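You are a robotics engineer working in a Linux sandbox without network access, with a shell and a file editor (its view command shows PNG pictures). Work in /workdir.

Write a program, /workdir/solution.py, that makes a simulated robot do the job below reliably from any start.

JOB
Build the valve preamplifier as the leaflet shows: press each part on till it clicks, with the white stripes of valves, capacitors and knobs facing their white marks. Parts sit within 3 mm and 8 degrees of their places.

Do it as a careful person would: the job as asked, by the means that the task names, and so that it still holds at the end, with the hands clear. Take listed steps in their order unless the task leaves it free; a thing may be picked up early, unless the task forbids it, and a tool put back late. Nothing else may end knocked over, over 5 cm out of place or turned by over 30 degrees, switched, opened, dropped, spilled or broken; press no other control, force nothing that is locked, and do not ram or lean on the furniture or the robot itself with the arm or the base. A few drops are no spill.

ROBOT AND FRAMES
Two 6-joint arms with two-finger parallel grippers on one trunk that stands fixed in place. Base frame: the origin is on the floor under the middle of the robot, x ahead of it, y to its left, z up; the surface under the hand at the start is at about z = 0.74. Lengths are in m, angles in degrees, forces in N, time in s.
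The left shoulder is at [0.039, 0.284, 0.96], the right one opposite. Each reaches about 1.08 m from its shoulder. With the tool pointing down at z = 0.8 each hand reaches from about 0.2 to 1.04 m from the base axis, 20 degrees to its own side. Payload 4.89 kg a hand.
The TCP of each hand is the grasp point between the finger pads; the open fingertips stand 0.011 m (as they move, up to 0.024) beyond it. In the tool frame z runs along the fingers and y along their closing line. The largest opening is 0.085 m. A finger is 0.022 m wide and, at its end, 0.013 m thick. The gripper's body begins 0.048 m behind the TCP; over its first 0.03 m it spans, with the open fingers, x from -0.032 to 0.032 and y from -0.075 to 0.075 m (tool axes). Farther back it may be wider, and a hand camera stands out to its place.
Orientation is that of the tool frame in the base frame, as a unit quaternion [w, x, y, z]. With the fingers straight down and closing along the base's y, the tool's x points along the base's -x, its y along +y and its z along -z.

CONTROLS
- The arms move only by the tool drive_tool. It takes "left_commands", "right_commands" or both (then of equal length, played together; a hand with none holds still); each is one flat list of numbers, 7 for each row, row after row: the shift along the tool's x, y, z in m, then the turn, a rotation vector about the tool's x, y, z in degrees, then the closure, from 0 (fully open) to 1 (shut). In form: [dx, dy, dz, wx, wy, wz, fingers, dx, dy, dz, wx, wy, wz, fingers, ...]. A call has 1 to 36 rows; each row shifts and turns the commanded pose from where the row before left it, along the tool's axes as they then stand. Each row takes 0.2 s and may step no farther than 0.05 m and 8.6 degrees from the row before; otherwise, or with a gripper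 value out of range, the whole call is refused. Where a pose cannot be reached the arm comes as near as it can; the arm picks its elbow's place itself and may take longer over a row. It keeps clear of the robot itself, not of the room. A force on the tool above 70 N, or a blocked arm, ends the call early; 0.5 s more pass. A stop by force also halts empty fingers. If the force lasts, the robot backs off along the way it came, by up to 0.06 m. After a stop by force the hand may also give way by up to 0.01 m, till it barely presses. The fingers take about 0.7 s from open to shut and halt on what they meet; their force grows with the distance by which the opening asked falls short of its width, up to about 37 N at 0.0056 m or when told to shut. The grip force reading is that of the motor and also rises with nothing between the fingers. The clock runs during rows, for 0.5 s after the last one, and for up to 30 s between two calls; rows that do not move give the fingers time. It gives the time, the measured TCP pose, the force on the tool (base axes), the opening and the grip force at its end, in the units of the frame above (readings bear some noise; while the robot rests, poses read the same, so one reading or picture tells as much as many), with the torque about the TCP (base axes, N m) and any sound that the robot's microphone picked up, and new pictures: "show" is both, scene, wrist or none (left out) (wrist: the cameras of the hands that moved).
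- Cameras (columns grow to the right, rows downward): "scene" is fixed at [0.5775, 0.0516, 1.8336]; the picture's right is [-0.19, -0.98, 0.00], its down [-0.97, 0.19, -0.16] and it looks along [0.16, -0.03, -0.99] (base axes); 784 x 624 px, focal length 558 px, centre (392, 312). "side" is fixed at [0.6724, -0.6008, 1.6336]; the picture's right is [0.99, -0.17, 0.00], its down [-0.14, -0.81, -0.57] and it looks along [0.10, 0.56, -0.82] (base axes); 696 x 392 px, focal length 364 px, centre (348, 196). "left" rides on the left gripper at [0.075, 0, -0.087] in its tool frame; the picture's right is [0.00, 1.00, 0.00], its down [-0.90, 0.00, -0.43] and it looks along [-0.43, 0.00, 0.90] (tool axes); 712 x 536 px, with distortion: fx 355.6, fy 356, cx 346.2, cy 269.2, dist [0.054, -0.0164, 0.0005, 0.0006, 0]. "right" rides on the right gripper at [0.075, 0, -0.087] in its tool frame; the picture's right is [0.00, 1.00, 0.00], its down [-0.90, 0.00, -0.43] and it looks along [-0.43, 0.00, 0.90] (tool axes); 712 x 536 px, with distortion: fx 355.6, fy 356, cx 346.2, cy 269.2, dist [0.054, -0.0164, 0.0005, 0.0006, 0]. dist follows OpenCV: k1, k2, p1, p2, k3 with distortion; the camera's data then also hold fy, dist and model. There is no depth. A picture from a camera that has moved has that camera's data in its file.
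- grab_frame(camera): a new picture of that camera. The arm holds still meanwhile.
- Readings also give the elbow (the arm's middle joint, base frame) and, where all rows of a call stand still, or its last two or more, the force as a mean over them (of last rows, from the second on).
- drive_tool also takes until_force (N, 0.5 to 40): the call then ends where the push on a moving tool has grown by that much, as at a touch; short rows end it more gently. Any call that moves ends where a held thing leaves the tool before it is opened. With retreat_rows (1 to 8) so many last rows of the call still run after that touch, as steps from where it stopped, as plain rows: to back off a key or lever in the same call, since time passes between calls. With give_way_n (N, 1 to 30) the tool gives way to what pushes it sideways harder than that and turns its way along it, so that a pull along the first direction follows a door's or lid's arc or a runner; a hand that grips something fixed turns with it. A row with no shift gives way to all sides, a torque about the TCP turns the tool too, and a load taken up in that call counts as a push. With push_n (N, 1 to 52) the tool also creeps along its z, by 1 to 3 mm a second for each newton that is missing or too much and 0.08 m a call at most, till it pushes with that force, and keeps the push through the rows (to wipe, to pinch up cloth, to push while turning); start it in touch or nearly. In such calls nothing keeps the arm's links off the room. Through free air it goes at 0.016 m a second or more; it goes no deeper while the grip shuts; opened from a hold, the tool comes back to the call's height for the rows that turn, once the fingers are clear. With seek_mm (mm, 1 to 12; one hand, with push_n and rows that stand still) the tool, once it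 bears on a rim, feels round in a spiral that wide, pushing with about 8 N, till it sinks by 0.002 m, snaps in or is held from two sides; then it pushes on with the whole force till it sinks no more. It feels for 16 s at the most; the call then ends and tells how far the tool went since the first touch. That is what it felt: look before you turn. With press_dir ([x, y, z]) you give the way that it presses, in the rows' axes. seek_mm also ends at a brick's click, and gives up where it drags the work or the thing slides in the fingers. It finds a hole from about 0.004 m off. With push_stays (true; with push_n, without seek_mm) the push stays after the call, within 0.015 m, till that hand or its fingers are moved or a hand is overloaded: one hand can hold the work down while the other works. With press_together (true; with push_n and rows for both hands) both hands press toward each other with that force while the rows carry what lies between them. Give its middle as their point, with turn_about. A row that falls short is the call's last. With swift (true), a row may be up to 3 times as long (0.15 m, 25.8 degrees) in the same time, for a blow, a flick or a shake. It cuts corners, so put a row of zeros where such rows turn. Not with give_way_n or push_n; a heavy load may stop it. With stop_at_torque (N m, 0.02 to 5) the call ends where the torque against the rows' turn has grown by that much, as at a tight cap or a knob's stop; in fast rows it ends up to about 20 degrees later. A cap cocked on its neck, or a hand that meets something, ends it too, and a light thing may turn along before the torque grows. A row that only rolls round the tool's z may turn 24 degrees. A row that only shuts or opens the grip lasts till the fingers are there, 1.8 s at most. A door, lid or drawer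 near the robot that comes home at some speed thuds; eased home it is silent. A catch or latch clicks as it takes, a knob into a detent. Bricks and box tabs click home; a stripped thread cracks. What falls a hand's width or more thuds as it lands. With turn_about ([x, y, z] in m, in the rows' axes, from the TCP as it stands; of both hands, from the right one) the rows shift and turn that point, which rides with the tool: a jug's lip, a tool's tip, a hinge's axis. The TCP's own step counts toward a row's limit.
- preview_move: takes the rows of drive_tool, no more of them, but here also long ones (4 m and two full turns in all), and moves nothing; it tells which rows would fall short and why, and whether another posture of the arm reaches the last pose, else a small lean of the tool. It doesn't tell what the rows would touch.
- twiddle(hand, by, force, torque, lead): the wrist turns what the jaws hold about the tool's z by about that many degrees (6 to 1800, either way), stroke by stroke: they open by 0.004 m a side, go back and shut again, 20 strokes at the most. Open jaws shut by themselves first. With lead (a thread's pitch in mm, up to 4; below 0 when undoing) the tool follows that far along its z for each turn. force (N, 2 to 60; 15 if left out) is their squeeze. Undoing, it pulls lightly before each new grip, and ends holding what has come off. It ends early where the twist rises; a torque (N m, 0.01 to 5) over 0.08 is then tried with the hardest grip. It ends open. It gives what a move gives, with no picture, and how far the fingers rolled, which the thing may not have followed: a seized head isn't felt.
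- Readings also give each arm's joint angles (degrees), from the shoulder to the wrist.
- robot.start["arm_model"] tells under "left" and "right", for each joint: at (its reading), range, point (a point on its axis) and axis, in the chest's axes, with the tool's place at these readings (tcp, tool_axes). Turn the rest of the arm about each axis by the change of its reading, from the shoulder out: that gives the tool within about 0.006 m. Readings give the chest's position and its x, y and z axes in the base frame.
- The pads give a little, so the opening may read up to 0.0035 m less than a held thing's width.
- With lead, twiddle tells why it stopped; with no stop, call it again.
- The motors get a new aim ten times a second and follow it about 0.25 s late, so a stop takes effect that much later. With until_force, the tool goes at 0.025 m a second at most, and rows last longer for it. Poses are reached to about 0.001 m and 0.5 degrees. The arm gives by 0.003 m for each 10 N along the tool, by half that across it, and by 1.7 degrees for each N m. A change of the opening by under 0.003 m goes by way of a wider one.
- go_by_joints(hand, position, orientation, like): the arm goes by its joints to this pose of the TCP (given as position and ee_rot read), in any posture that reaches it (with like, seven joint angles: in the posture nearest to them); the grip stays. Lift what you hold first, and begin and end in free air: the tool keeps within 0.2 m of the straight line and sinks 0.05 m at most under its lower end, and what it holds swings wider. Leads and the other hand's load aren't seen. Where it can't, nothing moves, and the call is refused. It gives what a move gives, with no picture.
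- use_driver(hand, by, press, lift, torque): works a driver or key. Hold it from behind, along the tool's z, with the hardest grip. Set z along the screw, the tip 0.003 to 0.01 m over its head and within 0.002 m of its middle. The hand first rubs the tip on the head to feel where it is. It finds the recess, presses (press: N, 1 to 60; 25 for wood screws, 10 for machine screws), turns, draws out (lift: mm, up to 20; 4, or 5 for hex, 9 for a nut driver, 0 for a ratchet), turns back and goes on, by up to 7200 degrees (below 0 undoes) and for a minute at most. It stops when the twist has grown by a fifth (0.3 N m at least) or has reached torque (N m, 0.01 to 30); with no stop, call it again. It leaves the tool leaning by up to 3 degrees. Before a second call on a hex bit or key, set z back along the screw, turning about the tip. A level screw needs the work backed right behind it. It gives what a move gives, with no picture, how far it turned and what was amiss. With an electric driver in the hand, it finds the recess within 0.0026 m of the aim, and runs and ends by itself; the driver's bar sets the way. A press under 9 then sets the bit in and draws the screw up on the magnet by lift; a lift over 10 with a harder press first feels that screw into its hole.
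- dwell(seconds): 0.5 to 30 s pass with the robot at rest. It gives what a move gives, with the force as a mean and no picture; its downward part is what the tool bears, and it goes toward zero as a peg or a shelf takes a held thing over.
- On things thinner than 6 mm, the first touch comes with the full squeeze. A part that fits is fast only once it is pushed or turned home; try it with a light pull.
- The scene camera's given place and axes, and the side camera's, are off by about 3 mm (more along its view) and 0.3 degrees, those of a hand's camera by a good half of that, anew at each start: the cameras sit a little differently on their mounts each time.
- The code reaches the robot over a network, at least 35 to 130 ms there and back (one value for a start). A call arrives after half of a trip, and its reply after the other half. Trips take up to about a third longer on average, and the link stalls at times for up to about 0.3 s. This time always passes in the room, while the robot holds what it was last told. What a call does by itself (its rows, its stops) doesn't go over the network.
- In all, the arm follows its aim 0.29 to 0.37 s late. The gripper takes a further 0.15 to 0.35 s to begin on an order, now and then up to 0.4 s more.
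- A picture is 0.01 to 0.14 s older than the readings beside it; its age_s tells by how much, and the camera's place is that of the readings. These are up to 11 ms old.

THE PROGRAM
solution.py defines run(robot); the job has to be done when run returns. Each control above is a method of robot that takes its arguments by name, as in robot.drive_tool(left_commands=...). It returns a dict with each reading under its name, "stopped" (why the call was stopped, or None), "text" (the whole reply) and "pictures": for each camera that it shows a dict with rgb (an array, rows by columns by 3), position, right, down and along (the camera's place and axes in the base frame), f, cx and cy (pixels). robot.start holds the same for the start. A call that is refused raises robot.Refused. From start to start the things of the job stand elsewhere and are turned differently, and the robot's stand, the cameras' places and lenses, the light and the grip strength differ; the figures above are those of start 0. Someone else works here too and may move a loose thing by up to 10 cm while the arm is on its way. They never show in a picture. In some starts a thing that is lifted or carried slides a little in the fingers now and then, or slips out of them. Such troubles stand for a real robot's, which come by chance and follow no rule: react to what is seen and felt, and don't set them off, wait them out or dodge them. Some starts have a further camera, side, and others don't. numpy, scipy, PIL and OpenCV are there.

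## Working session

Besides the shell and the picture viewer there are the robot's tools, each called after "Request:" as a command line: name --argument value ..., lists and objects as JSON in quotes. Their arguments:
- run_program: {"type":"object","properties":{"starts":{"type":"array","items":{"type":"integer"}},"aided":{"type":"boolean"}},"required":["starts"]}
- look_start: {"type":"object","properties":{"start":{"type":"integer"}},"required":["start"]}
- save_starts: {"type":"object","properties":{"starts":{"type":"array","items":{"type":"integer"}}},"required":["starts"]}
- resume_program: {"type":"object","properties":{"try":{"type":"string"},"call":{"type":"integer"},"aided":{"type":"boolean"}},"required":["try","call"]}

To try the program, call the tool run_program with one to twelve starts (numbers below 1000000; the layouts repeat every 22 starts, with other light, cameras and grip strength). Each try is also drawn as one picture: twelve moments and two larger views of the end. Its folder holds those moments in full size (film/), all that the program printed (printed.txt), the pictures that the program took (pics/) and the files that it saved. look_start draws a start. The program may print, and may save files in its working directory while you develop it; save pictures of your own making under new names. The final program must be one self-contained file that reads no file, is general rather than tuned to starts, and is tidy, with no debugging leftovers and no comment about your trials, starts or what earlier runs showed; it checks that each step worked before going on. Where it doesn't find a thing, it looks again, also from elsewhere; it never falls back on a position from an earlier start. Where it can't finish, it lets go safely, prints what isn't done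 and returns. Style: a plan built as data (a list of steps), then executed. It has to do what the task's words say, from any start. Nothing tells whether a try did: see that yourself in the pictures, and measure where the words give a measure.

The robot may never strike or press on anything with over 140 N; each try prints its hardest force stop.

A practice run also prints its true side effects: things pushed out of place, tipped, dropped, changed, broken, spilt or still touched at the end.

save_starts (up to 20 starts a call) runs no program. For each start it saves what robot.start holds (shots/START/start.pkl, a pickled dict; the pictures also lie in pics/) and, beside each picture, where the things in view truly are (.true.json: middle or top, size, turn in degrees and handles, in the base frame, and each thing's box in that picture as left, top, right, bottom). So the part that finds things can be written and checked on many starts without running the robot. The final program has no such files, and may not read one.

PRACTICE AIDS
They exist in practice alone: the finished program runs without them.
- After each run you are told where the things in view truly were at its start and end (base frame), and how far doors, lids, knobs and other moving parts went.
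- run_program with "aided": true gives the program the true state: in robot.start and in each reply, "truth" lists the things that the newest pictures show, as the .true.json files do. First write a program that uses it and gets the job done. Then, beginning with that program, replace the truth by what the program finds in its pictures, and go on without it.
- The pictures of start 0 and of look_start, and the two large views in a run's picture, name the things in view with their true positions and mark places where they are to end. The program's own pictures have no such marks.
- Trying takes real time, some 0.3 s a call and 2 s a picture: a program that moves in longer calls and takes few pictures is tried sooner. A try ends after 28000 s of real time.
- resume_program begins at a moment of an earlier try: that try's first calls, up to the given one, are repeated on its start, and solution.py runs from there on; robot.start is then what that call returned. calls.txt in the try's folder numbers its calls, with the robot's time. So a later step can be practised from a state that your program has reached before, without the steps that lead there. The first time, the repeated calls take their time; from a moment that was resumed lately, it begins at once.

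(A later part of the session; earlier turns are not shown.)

Request:
run_program --starts '[265,268,269,270,271,272,273,274,275,287,289]'

```text
start 265: the program ran to its end; ended at 875 s after 321 calls; force stops 0; side effects: none; picture: runs/034_start265/film.png
truly, at the start (base frame, m): preamp chassis middle [0.8, 0.07, 0.774], turned -90.0 degrees; valve middle [0.759, 0.469, 0.78], turned 38.0 degrees; valve shield middle [0.802, -0.261, 0.774], turned 87.0 degrees; valve middle [0.763, 0.284, 0.785], turned -117.0 degrees; valve shield middle [0.923, -0.327, 0.774], turned -145.0 degrees; valve middle [0.656, 0.006, 0.78], turned 119.0 degrees; valve shield middle [0.953, 0.069, 0.774], turned 165.0 degrees; transformer middle [0.845, 0.354, 0.779], turned -84.0 degrees; transformer middle [0.662, 0.206, 0.774], turned -96.0 degrees; capacitor middle [0.907, 0.509, 0.754], turned 148.0 degrees; capacitor middle [0.674, 0.14, 0.754], turned 133.0 degrees; large knob middle [0.672, -0.145, 0.75], turned 96.0 degrees; small knob middle [0.669, -0.22, 0.75], turned 166.0 degrees; small knob middle [0.9, -0.191, 0.75], turned -71.0 degrees; large knob middle [0.938, -0.032, 0.75], turned 88.0 degrees; valve board middle [0.799, 0.319, 0.748], turned -92.0 degrees
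truly, at the end (base frame, m): preamp chassis middle [0.8, 0.07, 0.774], turned -90.0 degrees; valve middle [0.852, 0.128, 0.838], turned -91.0 degrees; valve shield middle [0.852, 0.07, 0.828], turned 146.0 degrees; valve middle [0.852, 0.07, 0.838], turned -89.0 degrees; valve shield middle [0.852, 0.128, 0.828], turned -71.0 degrees; valve middle [0.852, 0.012, 0.838], turned -89.0 degrees; valve shield middle [0.852, 0.012, 0.828], turned 105.0 degrees; transformer middle [0.852, 0.188, 0.832], turned -90.0 degrees; transformer middle [0.852, -0.048, 0.832], turned -90.0 degrees; capacitor middle [0.796, 0.158, 0.823], turned -90.0 degrees; capacitor middle [0.796, -0.018, 0.824], turned -90.0 degrees; large knob middle [0.744, 0.182, 0.807], turned -90.0 degrees; small knob middle [0.744, 0.03, 0.807], turned -89.0 degrees; small knob middle [0.744, 0.11, 0.807], turned -90.0 degrees; large knob middle [0.744, -0.042, 0.807], turned -89.0 degrees
The preamplifier is built.

start 268: the program ran to its end; ended at 4496 s after 1578 calls; force stops 0; side effects: none; picture: runs/034_start268/film.png
truly, at the start (base frame, m): preamp chassis middle [0.798, -0.073, 0.774], turned -90.0 degrees; valve middle [0.652, -0.028, 0.78], turned -116.0 degrees; valve shield middle [0.832, -0.424, 0.774], turned -135.0 degrees; valve middle [1.011, -0.093, 0.78], turned 12.0 degrees; valve shield middle [0.721, -0.367, 0.774], turned 171.0 degrees; valve middle [0.946, -0.032, 0.78], turned 147.0 degrees; valve shield middle [0.664, -0.11, 0.774], turned 81.0 degrees; transformer middle [0.681, 0.319, 0.774], turned 123.0 degrees; transformer middle [0.918, 0.134, 0.779], turned -96.0 degrees; capacitor middle [0.667, 0.06, 0.754], turned 143.0 degrees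; capacitor middle [0.832, 0.327, 0.754], turned 85.0 degrees; large knob middle [0.802, -0.336, 0.75], turned -144.0 degrees; small knob middle [0.939, -0.135, 0.75], turned -62.0 degrees; small knob middle [0.886, -0.301, 0.75], turned 100.0 degrees; large knob middle [0.637, -0.275, 0.75], turned -136.0 degrees; valve board middle [0.81, 0.17, 0.748], turned -90.0 degrees
truly, at the end (base frame, m): preamp chassis middle [0.797, -0.073, 0.774], turned -90.0 degrees; valve middle [0.849, -0.073, 0.838], turned -89.0 degrees; valve shield middle [0.849, -0.015, 0.828], turned -60.0 degrees; valve middle [0.849, -0.015, 0.838], turned -90.0 degrees; valve shield middle [0.849, -0.131, 0.828], turned -145.0 degrees; valve middle [0.849, -0.131, 0.838], turned -89.0 degrees; valve shield middle [0.849, -0.073, 0.828], turned 110.0 degrees; transformer middle [0.85, 0.045, 0.832], turned 90.0 degrees; transformer middle [0.849, -0.191, 0.832], turned -90.0 degrees; capacitor middle [0.793, -0.161, 0.824], turned -90.0 degrees; capacitor middle [0.794, 0.015, 0.824], turned -90.0 degrees; large knob middle [0.741, -0.185, 0.807], turned -89.0 degrees; small knob middle [0.741, -0.113, 0.807], turned -90.0 degrees; small knob middle [0.741, -0.033, 0.807], turned -90.0 degrees; large knob middle [0.742, 0.039, 0.807], turned -90.0 degrees
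Setback: the right arm was stopped on its way
Setback: the capacitor does not come to rest
Setback: the capacitor does not come to rest
Setback: the capacitor does not come to rest
Setback: the capacitor does not come to rest
Setback: the capacitor does not come to rest
Setback: the capacitor does not come to rest
Setback: the capacitor does not come to rest
Setback: the capacitor does not come to rest
Setback: the capacitor does not come to rest
Setback: the capacitor does not come to rest
Setback: the capacitor does not come to rest
Setback: the capacitor does not come to rest
Setback: the capacitor does not come to rest
Setback: the capacitor does not come to rest
Setback: the capacitor does not come to rest
Setback: the fingers did not get down to the red knob
Setback: the fingers did not get down to the red knob
Setback: the fingers did not get down to the red knob
Setback: the looks at the red knob do not agree
Setback: the looks at the red knob do not agree
Setback: the fingers did not get down to the red knob
Setback: the fingers did not get down to the red knob
Setback: the looks at the red knob do not agree
Setback: the looks at the red knob do not agree
Setback: the capacitor does not come to rest
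Setback: the capacitor does not come to rest
Setback: the capacitor does not come to rest
Setback: the capacitor does not come to rest
The preamplifier is built.

start 269: the program ran to its end; ended at 2634 s after 905 calls; force stops 0; side effects: none; picture: runs/034_start269/film.png
truly, at the start (base frame, m): preamp chassis middle [0.88, -0.126, 0.774], turned 97.0 degrees; valve middle [0.719, -0.113, 0.78], turned 82.0 degrees; valve shield middle [1.043, -0.298, 0.774], turned -158.0 degrees; valve middle [0.724, 0.28, 0.78], turned -49.0 degrees; valve shield middle [0.983, -0.381, 0.774], turned 120.0 degrees; valve middle [0.867, 0.108, 0.785], turned -52.0 degrees; valve shield middle [0.649, -0.359, 0.774], turned 147.0 degrees; transformer middle [0.879, 0.307, 0.774], turned 88.0 degrees; transformer middle [0.94, 0.112, 0.779], turned -93.0 degrees; capacitor middle [0.663, 0.218, 0.754], turned 131.0 degrees; capacitor middle [0.644, 0.056, 0.754], turned -138.0 degrees; large knob middle [0.686, -0.049, 0.75], turned 109.0 degrees; small knob middle [0.759, -0.32, 0.75], turned -45.0 degrees; small knob middle [0.724, -0.368, 0.75], turned 83.0 degrees; large knob middle [0.648, -0.199, 0.75], turned 89.0 degrees; valve board middle [0.83, 0.142, 0.748], turned -87.0 degrees
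truly, at the end (base frame, m): preamp chassis middle [0.88, -0.126, 0.774], turned 97.0 degrees; valve middle [0.718, -0.115, 0.78], turned 83.0 degrees; valve shield middle [1.043, -0.298, 0.774], turned -158.0 degrees; valve middle [0.724, 0.28, 0.78], turned -49.0 degrees; valve shield middle [0.983, -0.381, 0.774], turned 120.0 degrees; valve middle [0.867, 0.108, 0.785], turned -52.0 degrees; valve shield middle [0.649, -0.359, 0.774], turned 147.0 degrees; transformer middle [0.879, 0.307, 0.774], turned 88.0 degrees; transformer middle [0.94, 0.112, 0.779], turned -93.0 degrees; capacitor middle [0.663, 0.218, 0.754], turned 131.0 degrees; capacitor middle [0.644, 0.056, 0.754], turned -138.0 degrees; large knob middle [0.686, -0.049, 0.75], turned 109.0 degrees; small knob middle [0.759, -0.32, 0.75], turned -45.0 degrees; small knob middle [0.724, -0.368, 0.75], turned 83.0 degrees; large knob middle [0.648, -0.199, 0.75], turned 89.0 degrees
where it was
Setback: the chassis is not where it was
Setback: the chassis is not where it was
Setback: the chassis is not where it was
Setback: the chassis is not where it was
Setback: the chassis is not where it was
Setback: the chassis is not where it was
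Setback: the chassis is not where it was
Setback: the chassis is not where it was
Setback: the chassis is not where it was
Setback: the chassis is not where it was
Setback: the chassis is not where it was
Setback: the chassis is not where it was
Setback: the chassis is not where it was
Setback: the chassis is not where it was
Setback: the chassis is not where it was
Setback: the chassis is not where it was
Setback: the chassis is not where it was
Setback: the chassis is not where it was
Setback: the chassis is not where it was
Setback: the chassis is not where it was
Setback: the chassis is not where it was
Setback: the chassis is not where it was
Setback: the chassis is not where it was
Setback: the chassis is not where it was
Setback: the chassis is not where it was
Setback: the chassis is not where it was
Setback: the chassis is not where it was
Setback: the chassis is not where it was
Setback: the chassis is not where it was
Setback: the chassis is not where it was
Setback: the chassis is not where it was
Setback: the chassis is not where it was
Setback: the chassis is not where it was
Setback: the chassis is not where it was
Setback: the chassis is not where it was
Setback: the chassis is not where it was
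Setback: the chassis is not where it was
Setback: the chassis is not where it was
Setback: the chassis is not where it was
Setback: the chassis is not where it was
Setback: the chassis is not where it was
Setback: the chassis is not where it was
Setback: the chassis is not where it was
Setback: the chassis is not where it was
Setback: the chassis is not where it was
Setback: the chassis is not where it was
Setback: the chassis is not where it was
Setback: the chassis is not where it was
Setback: the chassis is not where it was
Setback: the chassis is not where it was
Setback: the chassis is not where it was
Setback: the chassis is not where it was
Setback: the chassis is not where it was
Setback: the chassis is not where it was
Setback: the chassis is not where it was
Setback: the chassis is not where it was
Not done: valve V2, valve V1, valve V3, shield V2, shield V1, shield V3, transformer INPUT, transformer OUTPUT, left capacitor, right capacitor, knob BASS, knob TREBLE, knob GAIN, knob LEVEL

start 270: the program ran to its end; ended at 1187 s after 437 calls; force stops 0; side effects: none; picture: runs/034_start270/film.png
truly, at the start (base frame, m): preamp chassis middle [0.85, -0.03, 0.774], turned -90.0 degrees; valve middle [0.997, 0.002, 0.78], turned -126.0 degrees; valve shield middle [0.714, -0.107, 0.774], turned 90.0 degrees; valve middle [0.769, 0.342, 0.78], turned -111.0 degrees; valve shield middle [0.769, -0.241, 0.774], turned -18.0 degrees; valve middle [0.841, 0.351, 0.78], turned -6.0 degrees; valve shield middle [0.873, -0.401, 0.774], turned -107.0 degrees; transformer middle [0.939, 0.379, 0.774], turned -100.0 degrees; transformer middle [1.0, -0.133, 0.774], turned 171.0 degrees; capacitor middle [0.677, 0.107, 0.753], turned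 83.0 degrees; capacitor middle [0.715, 0.029, 0.753], turned -99.0 degrees; large knob middle [0.681, -0.346, 0.75], turned 172.0 degrees; small knob middle [0.728, -0.006, 0.75], turned -169.0 degrees; small knob middle [0.694, -0.204, 0.75], turned 160.0 degrees; large knob middle [1.066, -0.277, 0.75], turned 117.0 degrees
truly, at the end (base frame, m): preamp chassis middle [0.85, -0.03, 0.774], turned -90.0 degrees; valve middle [0.902, -0.03, 0.838], turned -89.0 degrees; valve shield middle [0.902, -0.03, 0.828], turned 137.0 degrees; valve middle [0.902, -0.089, 0.838], turned -90.0 degrees; valve shield middle [0.902, 0.028, 0.828], turned -47.0 degrees; valve middle [0.902, 0.028, 0.838], turned -89.0 degrees; valve shield middle [0.902, -0.088, 0.828], turned -38.0 degrees; transformer middle [0.903, 0.087, 0.832], turned 90.0 degrees; transformer middle [0.902, -0.148, 0.832], turned 90.0 degrees; capacitor middle [0.846, 0.058, 0.824], turned -90.0 degrees; capacitor middle [0.846, -0.118, 0.824], turned -90.0 degrees; large knob middle [0.794, 0.082, 0.807], turned -90.0 degrees; small knob middle [0.794, 0.01, 0.807], turned -90.0 degrees; small knob middle [0.794, -0.07, 0.807], turned -90.0 degrees; large knob middle [0.794, -0.142, 0.807], turned -90.0 degrees
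Setback: the right arm was stopped on its way
Setback: the green transformer has left the fingers
Setback: the yellow transformer has left the fingers
Setback: the yellow transformer has left the fingers
The preamplifier is built.

start 271: the program ran to its end; ended at 844 s after 331 calls; force stops 0; side effects: none; picture: runs/034_start271/film.png
truly, at the start (base frame, m): preamp chassis middle [0.803, -0.02, 0.774], turned -86.0 degrees; valve middle [1.0, 0.087, 0.78], turned -6.0 degrees; valve shield middle [0.734, -0.441, 0.774], turned -158.0 degrees; valve middle [0.654, 0.019, 0.78], turned -39.0 degrees; valve shield middle [0.905, -0.32, 0.774], turned 66.0 degrees; valve middle [1.001, 0.032, 0.78], turned 156.0 degrees; valve shield middle [0.928, -0.237, 0.774], turned 104.0 degrees; transformer middle [0.98, -0.058, 0.774], turned -65.0 degrees; transformer middle [0.669, 0.341, 0.774], turned 52.0 degrees; capacitor middle [0.642, 0.289, 0.754], turned 10.0 degrees; capacitor middle [0.841, 0.35, 0.754], turned -56.0 degrees; large knob middle [0.861, -0.238, 0.75], turned -58.0 degrees; small knob middle [0.667, -0.247, 0.75], turned -148.0 degrees; small knob middle [0.741, -0.235, 0.75], turned -14.0 degrees; large knob middle [0.662, -0.085, 0.75], turned -16.0 degrees; valve board middle [0.81, 0.22, 0.748], turned -90.0 degrees
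truly, at the end (base frame, m): preamp chassis middle [0.802, -0.02, 0.774], turned -86.0 degrees; valve middle [0.851, 0.041, 0.838], turned -87.0 degrees; valve shield middle [0.854, -0.017, 0.828], turned -80.0 degrees; valve middle [0.854, -0.017, 0.838], turned -85.0 degrees; valve shield middle [0.851, 0.041, 0.828], turned 122.0 degrees; valve middle [0.858, -0.074, 0.838], turned -88.0 degrees; valve shield middle [0.858, -0.075, 0.828], turned 168.0 degrees; transformer middle [0.847, 0.101, 0.832], turned -86.0 degrees; transformer middle [0.862, -0.134, 0.832], turned 94.0 degrees; capacitor middle [0.793, 0.068, 0.824], turned -86.0 degrees; capacitor middle [0.804, -0.108, 0.824], turned -86.0 degrees; large knob middle [0.74, 0.088, 0.807], turned -86.0 degrees; small knob middle [0.744, 0.016, 0.807], turned -86.0 degrees; small knob middle [0.749, -0.063, 0.807], turned -86.0 degrees; large knob middle [0.753, -0.135, 0.807], turned -86.0 degrees
The preamplifier is built.

start 272: the program ran to its end; ended at 795 s after 288 calls; force stops 0; side effects: none; picture: runs/034_start272/film.png
truly, at the start (base frame, m): preamp chassis middle [0.785, -0.155, 0.774], turned -88.0 degrees; valve middle [0.65, -0.054, 0.78], turned -111.0 degrees; valve shield middle [0.719, -0.393, 0.774], turned 39.0 degrees; valve middle [1.012, 0.005, 0.78], turned -111.0 degrees; valve shield middle [0.909, -0.476, 0.774], turned -72.0 degrees; valve middle [0.75, 0.305, 0.78], turned 26.0 degrees; valve shield middle [0.855, -0.363, 0.774], turned 55.0 degrees; transformer middle [0.927, 0.265, 0.774], turned -170.0 degrees; transformer middle [0.985, -0.122, 0.774], turned -65.0 degrees; capacitor middle [0.774, 0.27, 0.754], turned -101.0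 degrees; capacitor middle [0.783, 0.231, 0.754], turned 75.0 degrees; large knob middle [0.665, -0.48, 0.75], turned 90.0 degrees; small knob middle [0.647, -0.391, 0.75], turned 147.0 degrees; small knob middle [0.638, -0.202, 0.75], turned -96.0 degrees; large knob middle [0.927, -0.231, 0.75], turned 89.0 degrees; valve board middle [0.81, 0.12, 0.748], turned -90.0 degrees
truly, at the end (base frame, m): preamp chassis middle [0.785, -0.155, 0.774], turned -88.0 degrees; valve middle [0.837, -0.153, 0.838], turned -87.0 degrees; valve shield middle [0.839, -0.211, 0.828], turned 101.0 degrees; valve middle [0.839, -0.211, 0.838], turned -87.0 degrees; valve shield middle [0.837, -0.153, 0.828], turned -9.0 degrees; valve middle [0.834, -0.096, 0.838], turned -87.0 degrees; valve shield middle [0.834, -0.095, 0.828], turned 101.0 degrees; transformer middle [0.832, -0.035, 0.832], turned 92.0 degrees; transformer middle [0.84, -0.271, 0.832], turned -88.0 degrees; capacitor middle [0.777, -0.068, 0.824], turned -88.0 degrees; capacitor middle [0.784, -0.244, 0.824], turned -88.0 degrees; large knob middle [0.724, -0.046, 0.807], turned -88.0 degrees; small knob middle [0.73, -0.198, 0.807], turned -87.0 degrees; small knob middle [0.727, -0.118, 0.807], turned -89.0 degrees; large knob middle [0.733, -0.27, 0.807], turned -88.0 degrees
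The preamplifier is built.

start 273: the program ran to its end; ended at 1054 s after 397 calls; force stops 0; side effects: none; picture: runs/034_start273/film.png
truly, at the start (base frame, m): preamp chassis middle [0.856, -0.133, 0.774], turned -1.0 degrees; valve middle [0.652, -0.106, 0.78], turned -37.0 degrees; valve shield middle [0.747, -0.453, 0.774], turned 70.0 degrees; valve middle [0.812, 0.236, 0.78], turned 123.0 degrees; valve shield middle [0.967, -0.513, 0.774], turned 17.0 degrees; valve middle [0.659, -0.241, 0.78], turned -152.0 degrees; valve shield middle [0.821, -0.289, 0.774], turned 45.0 degrees; transformer middle [0.831, 0.147, 0.779], turned -77.0 degrees; transformer middle [0.727, 0.28, 0.774], turned -22.0 degrees; capacitor middle [0.621, -0.053, 0.753], turned -56.0 degrees; capacitor middle [1.011, 0.146, 0.754], turned -24.0 degrees; large knob middle [0.948, -0.402, 0.75], turned -17.0 degrees; small knob middle [0.748, -0.333, 0.75], turned -161.0 degrees; small knob middle [0.683, -0.302, 0.75], turned 152.0 degrees; large knob middle [0.8, -0.548, 0.75], turned 120.0 degrees; valve board middle [0.789, 0.107, 0.748], turned -85.0 degrees
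truly, at the end (base frame, m): preamp chassis middle [0.856, -0.133, 0.774], turned -1.0 degrees; valve middle [0.798, -0.081, 0.838], turned -1.0 degrees; valve shield middle [0.799, -0.08, 0.828], turned 98.0 degrees; valve middle [0.915, -0.082, 0.838], turned -1.0 degrees; valve shield middle [0.915, -0.082, 0.828], turned 38.0 degrees; valve middle [0.857, -0.081, 0.838], turned 0.0 degrees; valve shield middle [0.857, -0.081, 0.828], turned 59.0 degrees; transformer middle [0.739, -0.079, 0.832], turned -1.0 degrees; transformer middle [0.974, -0.083, 0.832], turned 179.0 degrees; capacitor middle [0.768, -0.135, 0.824], turned -1.0 degrees; capacitor middle [0.944, -0.139, 0.824], turned -1.0 degrees; large knob middle [0.743, -0.187, 0.807], turned 0.0 degrees; small knob middle [0.815, -0.188, 0.807], turned -1.0 degrees; small knob middle [0.895, -0.189, 0.807], turned -1.0 degrees; large knob middle [0.967, -0.191, 0.807], turned -1.0 degrees
Setback: the shield has left the fingers
Setback: the yellow transformer has left the fingers
Setback: the yellow transformer has left the fingers
Setback: the board is not where it was
The preamplifier is built.

start 274: the program ran to its end; ended at 1032 s after 375 calls; force stops 0; side effects: none; picture: runs/034_start274/film.png
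truly, at the start (base frame, m): preamp chassis middle [0.842, 0.084, 0.774], turned 179.0 degrees; valve middle [0.685, -0.082, 0.78], turned 20.0 degrees; valve shield middle [0.77, -0.101, 0.774], turned 136.0 degrees; valve middle [0.636, 0.226, 0.78], turned 56.0 degrees; valve shield middle [0.877, -0.139, 0.774], turned -163.0 degrees; valve middle [0.794, 0.495, 0.78], turned 167.0 degrees; valve shield middle [0.686, -0.259, 0.774], turned -91.0 degrees; transformer middle [0.855, 0.356, 0.779], turned -82.0 degrees; transformer middle [0.94, 0.474, 0.774], turned 109.0 degrees; capacitor middle [0.645, 0.327, 0.754], turned -1.0 degrees; capacitor middle [0.768, 0.415, 0.754], turned -58.0 degrees; large knob middle [0.943, -0.117, 0.75], turned 86.0 degrees; small knob middle [0.652, -0.032, 0.75], turned -13.0 degrees; small knob middle [0.918, -0.235, 0.75], turned 3.0 degrees; large knob middle [0.801, -0.215, 0.75], turned 13.0 degrees; valve board middle [0.81, 0.32, 0.748], turned -90.0 degrees
truly, at the end (base frame, m): preamp chassis middle [0.842, 0.084, 0.774], turned 179.0 degrees; valve middle [0.783, 0.033, 0.838], turned 178.0 degrees; valve shield middle [0.841, 0.032, 0.828], turned 150.0 degrees; valve middle [0.899, 0.031, 0.838], turned 177.0 degrees; valve shield middle [0.783, 0.033, 0.828], turned -153.0 degrees; valve middle [0.841, 0.032, 0.838], turned 179.0 degrees; valve shield middle [0.899, 0.031, 0.828], turned -62.0 degrees; transformer middle [0.959, 0.031, 0.832], turned -1.0 degrees; transformer middle [0.723, 0.035, 0.832], turned 179.0 degrees; capacitor middle [0.93, 0.087, 0.824], turned 179.0 degrees; capacitor middle [0.754, 0.09, 0.824], turned 179.0 degrees; large knob middle [0.731, 0.142, 0.807], turned 179.0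 degrees; small knob middle [0.883, 0.139, 0.807], turned 179.0 degrees; small knob middle [0.803, 0.141, 0.807], turned 179.0 degrees; large knob middle [0.955, 0.138, 0.807], turned 180.0 degrees
Setback: the fingers did not close on the shield
Setback: the green transformer has left the fingers
Setback: the looks at the capacitor do not agree
The preamplifier is built.

start 275: the program ran to its end; ended at 802 s after 311 calls; force stops 0; side effects: none; picture: runs/034_start275/film.png
truly, at the start (base frame, m): preamp chassis middle [0.795, -0.13, 0.774], turned -90.0 degrees; valve middle [0.656, 0.017, 0.78], turned 49.0 degrees; valve shield middle [0.973, -0.439, 0.774], turned 14.0 degrees; valve middle [0.772, 0.091, 0.785], turned -117.0 degrees; valve shield middle [0.937, -0.127, 0.774], turned 159.0 degrees; valve middle [0.988, 0.041, 0.78], turned -39.0 degrees; valve shield middle [0.657, -0.239, 0.774], turned -59.0 degrees; transformer middle [0.74, 0.287, 0.774], turned 159.0 degrees; transformer middle [0.978, -0.038, 0.774], turned 28.0 degrees; capacitor middle [0.667, 0.24, 0.753], turned -160.0 degrees; capacitor middle [0.993, 0.11, 0.754], turned 99.0 degrees; large knob middle [0.864, -0.343, 0.75], turned -165.0 degrees; small knob middle [0.895, -0.408, 0.75], turned -159.0 degrees; small knob middle [0.686, -0.342, 0.75], turned -22.0 degrees; large knob middle [0.693, -0.536, 0.75], turned 136.0 degrees; valve board middle [0.809, 0.126, 0.748], turned -92.0 degrees
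truly, at the end (base frame, m): preamp chassis middle [0.795, -0.13, 0.774], turned -90.0 degrees; valve middle [0.846, -0.072, 0.838], turned -90.0 degrees; valve shield middle [0.846, -0.072, 0.828], turned 88.0 degrees; valve middle [0.846, -0.13, 0.838], turned -89.0 degrees; valve shield middle [0.847, -0.188, 0.828], turned -111.0 degrees; valve middle [0.847, -0.188, 0.838], turned -90.0 degrees; valve shield middle [0.847, -0.13, 0.828], turned -14.0 degrees; transformer middle [0.846, -0.012, 0.832], turned 90.0 degrees; transformer middle [0.847, -0.248, 0.832], turned -90.0 degrees; capacitor middle [0.791, -0.218, 0.824], turned -90.0 degrees; capacitor middle [0.79, -0.042, 0.823], turned -90.0 degrees; large knob middle [0.739, -0.242, 0.807], turned -90.0 degrees; small knob middle [0.738, -0.09, 0.807], turned -90.0 degrees; small knob middle [0.739, -0.17, 0.807], turned -90.0 degrees; large knob middle [0.738, -0.018, 0.808], turned -88.0 degrees
The preamplifier is built.

start 287: the program ran to its end; ended at 1026 s after 369 calls; force stops 0; side effects: none; picture: runs/034_start287/film.png
truly, at the start (base frame, m): preamp chassis middle [0.8, 0.07, 0.774], turned -90.0 degrees; valve middle [0.759, 0.469, 0.78], turned 38.0 degrees; valve shield middle [0.802, -0.261, 0.774], turned 87.0 degrees; valve middle [0.763, 0.284, 0.785], turned -117.0 degrees; valve shield middle [0.923, -0.327, 0.774], turned -145.0 degrees; valve middle [0.656, 0.006, 0.78], turned 119.0 degrees; valve shield middle [0.953, 0.069, 0.774], turned 165.0 degrees; transformer middle [0.845, 0.354, 0.779], turned -84.0 degrees; transformer middle [0.662, 0.206, 0.774], turned -96.0 degrees; capacitor middle [0.907, 0.509, 0.754], turned 148.0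 degrees; capacitor middle [0.674, 0.14, 0.754], turned 133.0 degrees; large knob middle [0.672, -0.145, 0.75], turned 96.0 degrees; small knob middle [0.669, -0.22, 0.75], turned 166.0 degrees; small knob middle [0.9, -0.191, 0.75], turned -71.0 degrees; large knob middle [0.938, -0.032, 0.75], turned 88.0 degrees; valve board middle [0.799, 0.319, 0.748], turned -92.0 degrees
truly, at the end (base frame, m): preamp chassis middle [0.8, 0.07, 0.774], turned -90.0 degrees; valve middle [0.852, 0.128, 0.838], turned -89.0 degrees; valve shield middle [0.852, 0.07, 0.828], turned 147.0 degrees; valve middle [0.852, 0.07, 0.838], turned -90.0 degrees; valve shield middle [0.852, 0.128, 0.828], turned -75.0 degrees; valve middle [0.852, 0.012, 0.838], turned -89.0 degrees; valve shield middle [0.852, 0.012, 0.828], turned 105.0 degrees; transformer middle [0.852, 0.188, 0.832], turned -90.0 degrees; transformer middle [0.852, -0.049, 0.832], turned -90.0 degrees; capacitor middle [0.796, 0.158, 0.823], turned -90.0 degrees; capacitor middle [0.795, -0.018, 0.824], turned -90.0 degrees; large knob middle [0.744, 0.182, 0.807], turned -90.0 degrees; small knob middle [0.744, 0.03, 0.807], turned -90.0 degrees; small knob middle [0.744, 0.11, 0.807], turned -89.0 degrees; large knob middle [0.744, -0.042, 0.807], turned -89.0 degrees
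Setback: the left arm was stopped on its way
Setback: the left arm was stopped on its way
Setback: the right arm was stopped on its way
The preamplifier is built.

start 289: the program ran to its end; ended at 810 s after 313 calls; force stops 0; side effects: none; picture: runs/034_start289/film.png
truly, at the start (base frame, m): preamp chassis middle [0.799, 0.032, 0.774], turned -91.0 degrees; valve middle [0.669, 0.134, 0.78], turned 137.0 degrees; valve shield middle [0.719, -0.306, 0.774], turned -43.0 degrees; valve middle [0.781, 0.246, 0.785], turned -116.0 degrees; valve shield middle [0.948, -0.21, 0.774], turned 82.0 degrees; valve middle [0.636, 0.218, 0.78], turned 135.0 degrees; valve shield middle [1.041, -0.288, 0.774], turned 60.0 degrees; transformer middle [0.939, 0.09, 0.774], turned -146.0 degrees; transformer middle [0.924, 0.244, 0.779], turned -97.0 degrees; capacitor middle [0.632, 0.004, 0.753], turned -63.0 degrees; capacitor middle [0.669, 0.451, 0.754], turned -14.0 degrees; large knob middle [0.896, -0.343, 0.75], turned 100.0 degrees; small knob middle [0.642, -0.236, 0.75], turned -147.0 degrees; small knob middle [0.892, -0.218, 0.75], turned -14.0 degrees; large knob middle [0.72, -0.165, 0.75], turned -51.0 degrees; valve board middle [0.817, 0.281, 0.748], turned -91.0 degrees
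truly, at the end (base frame, m): preamp chassis middle [0.799, 0.032, 0.774], turned -91.0 degrees; valve middle [0.852, 0.089, 0.838], turned -92.0 degrees; valve shield middle [0.851, 0.031, 0.828], turned 15.0 degrees; valve middle [0.851, 0.031, 0.838], turned -91.0 degrees; valve shield middle [0.852, 0.089, 0.828], turned 140.0 degrees; valve middle [0.85, -0.027, 0.838], turned -90.0 degrees; valve shield middle [0.85, -0.027, 0.828], turned 118.0 degrees; transformer middle [0.853, 0.149, 0.832], turned 89.0 degrees; transformer middle [0.849, -0.087, 0.832], turned -91.0 degrees; capacitor middle [0.793, -0.056, 0.824], turned -91.0 degrees; capacitor middle [0.796, 0.12, 0.824], turned -91.0 degrees; large knob middle [0.74, -0.079, 0.807], turned -91.0 degrees; small knob middle [0.744, 0.073, 0.807], turned -92.0 degrees; small knob middle [0.742, -0.007, 0.807], turned -91.0 degrees; large knob middle [0.745, 0.145, 0.807], turned -91.0 degrees
The preamplifier is built.
```

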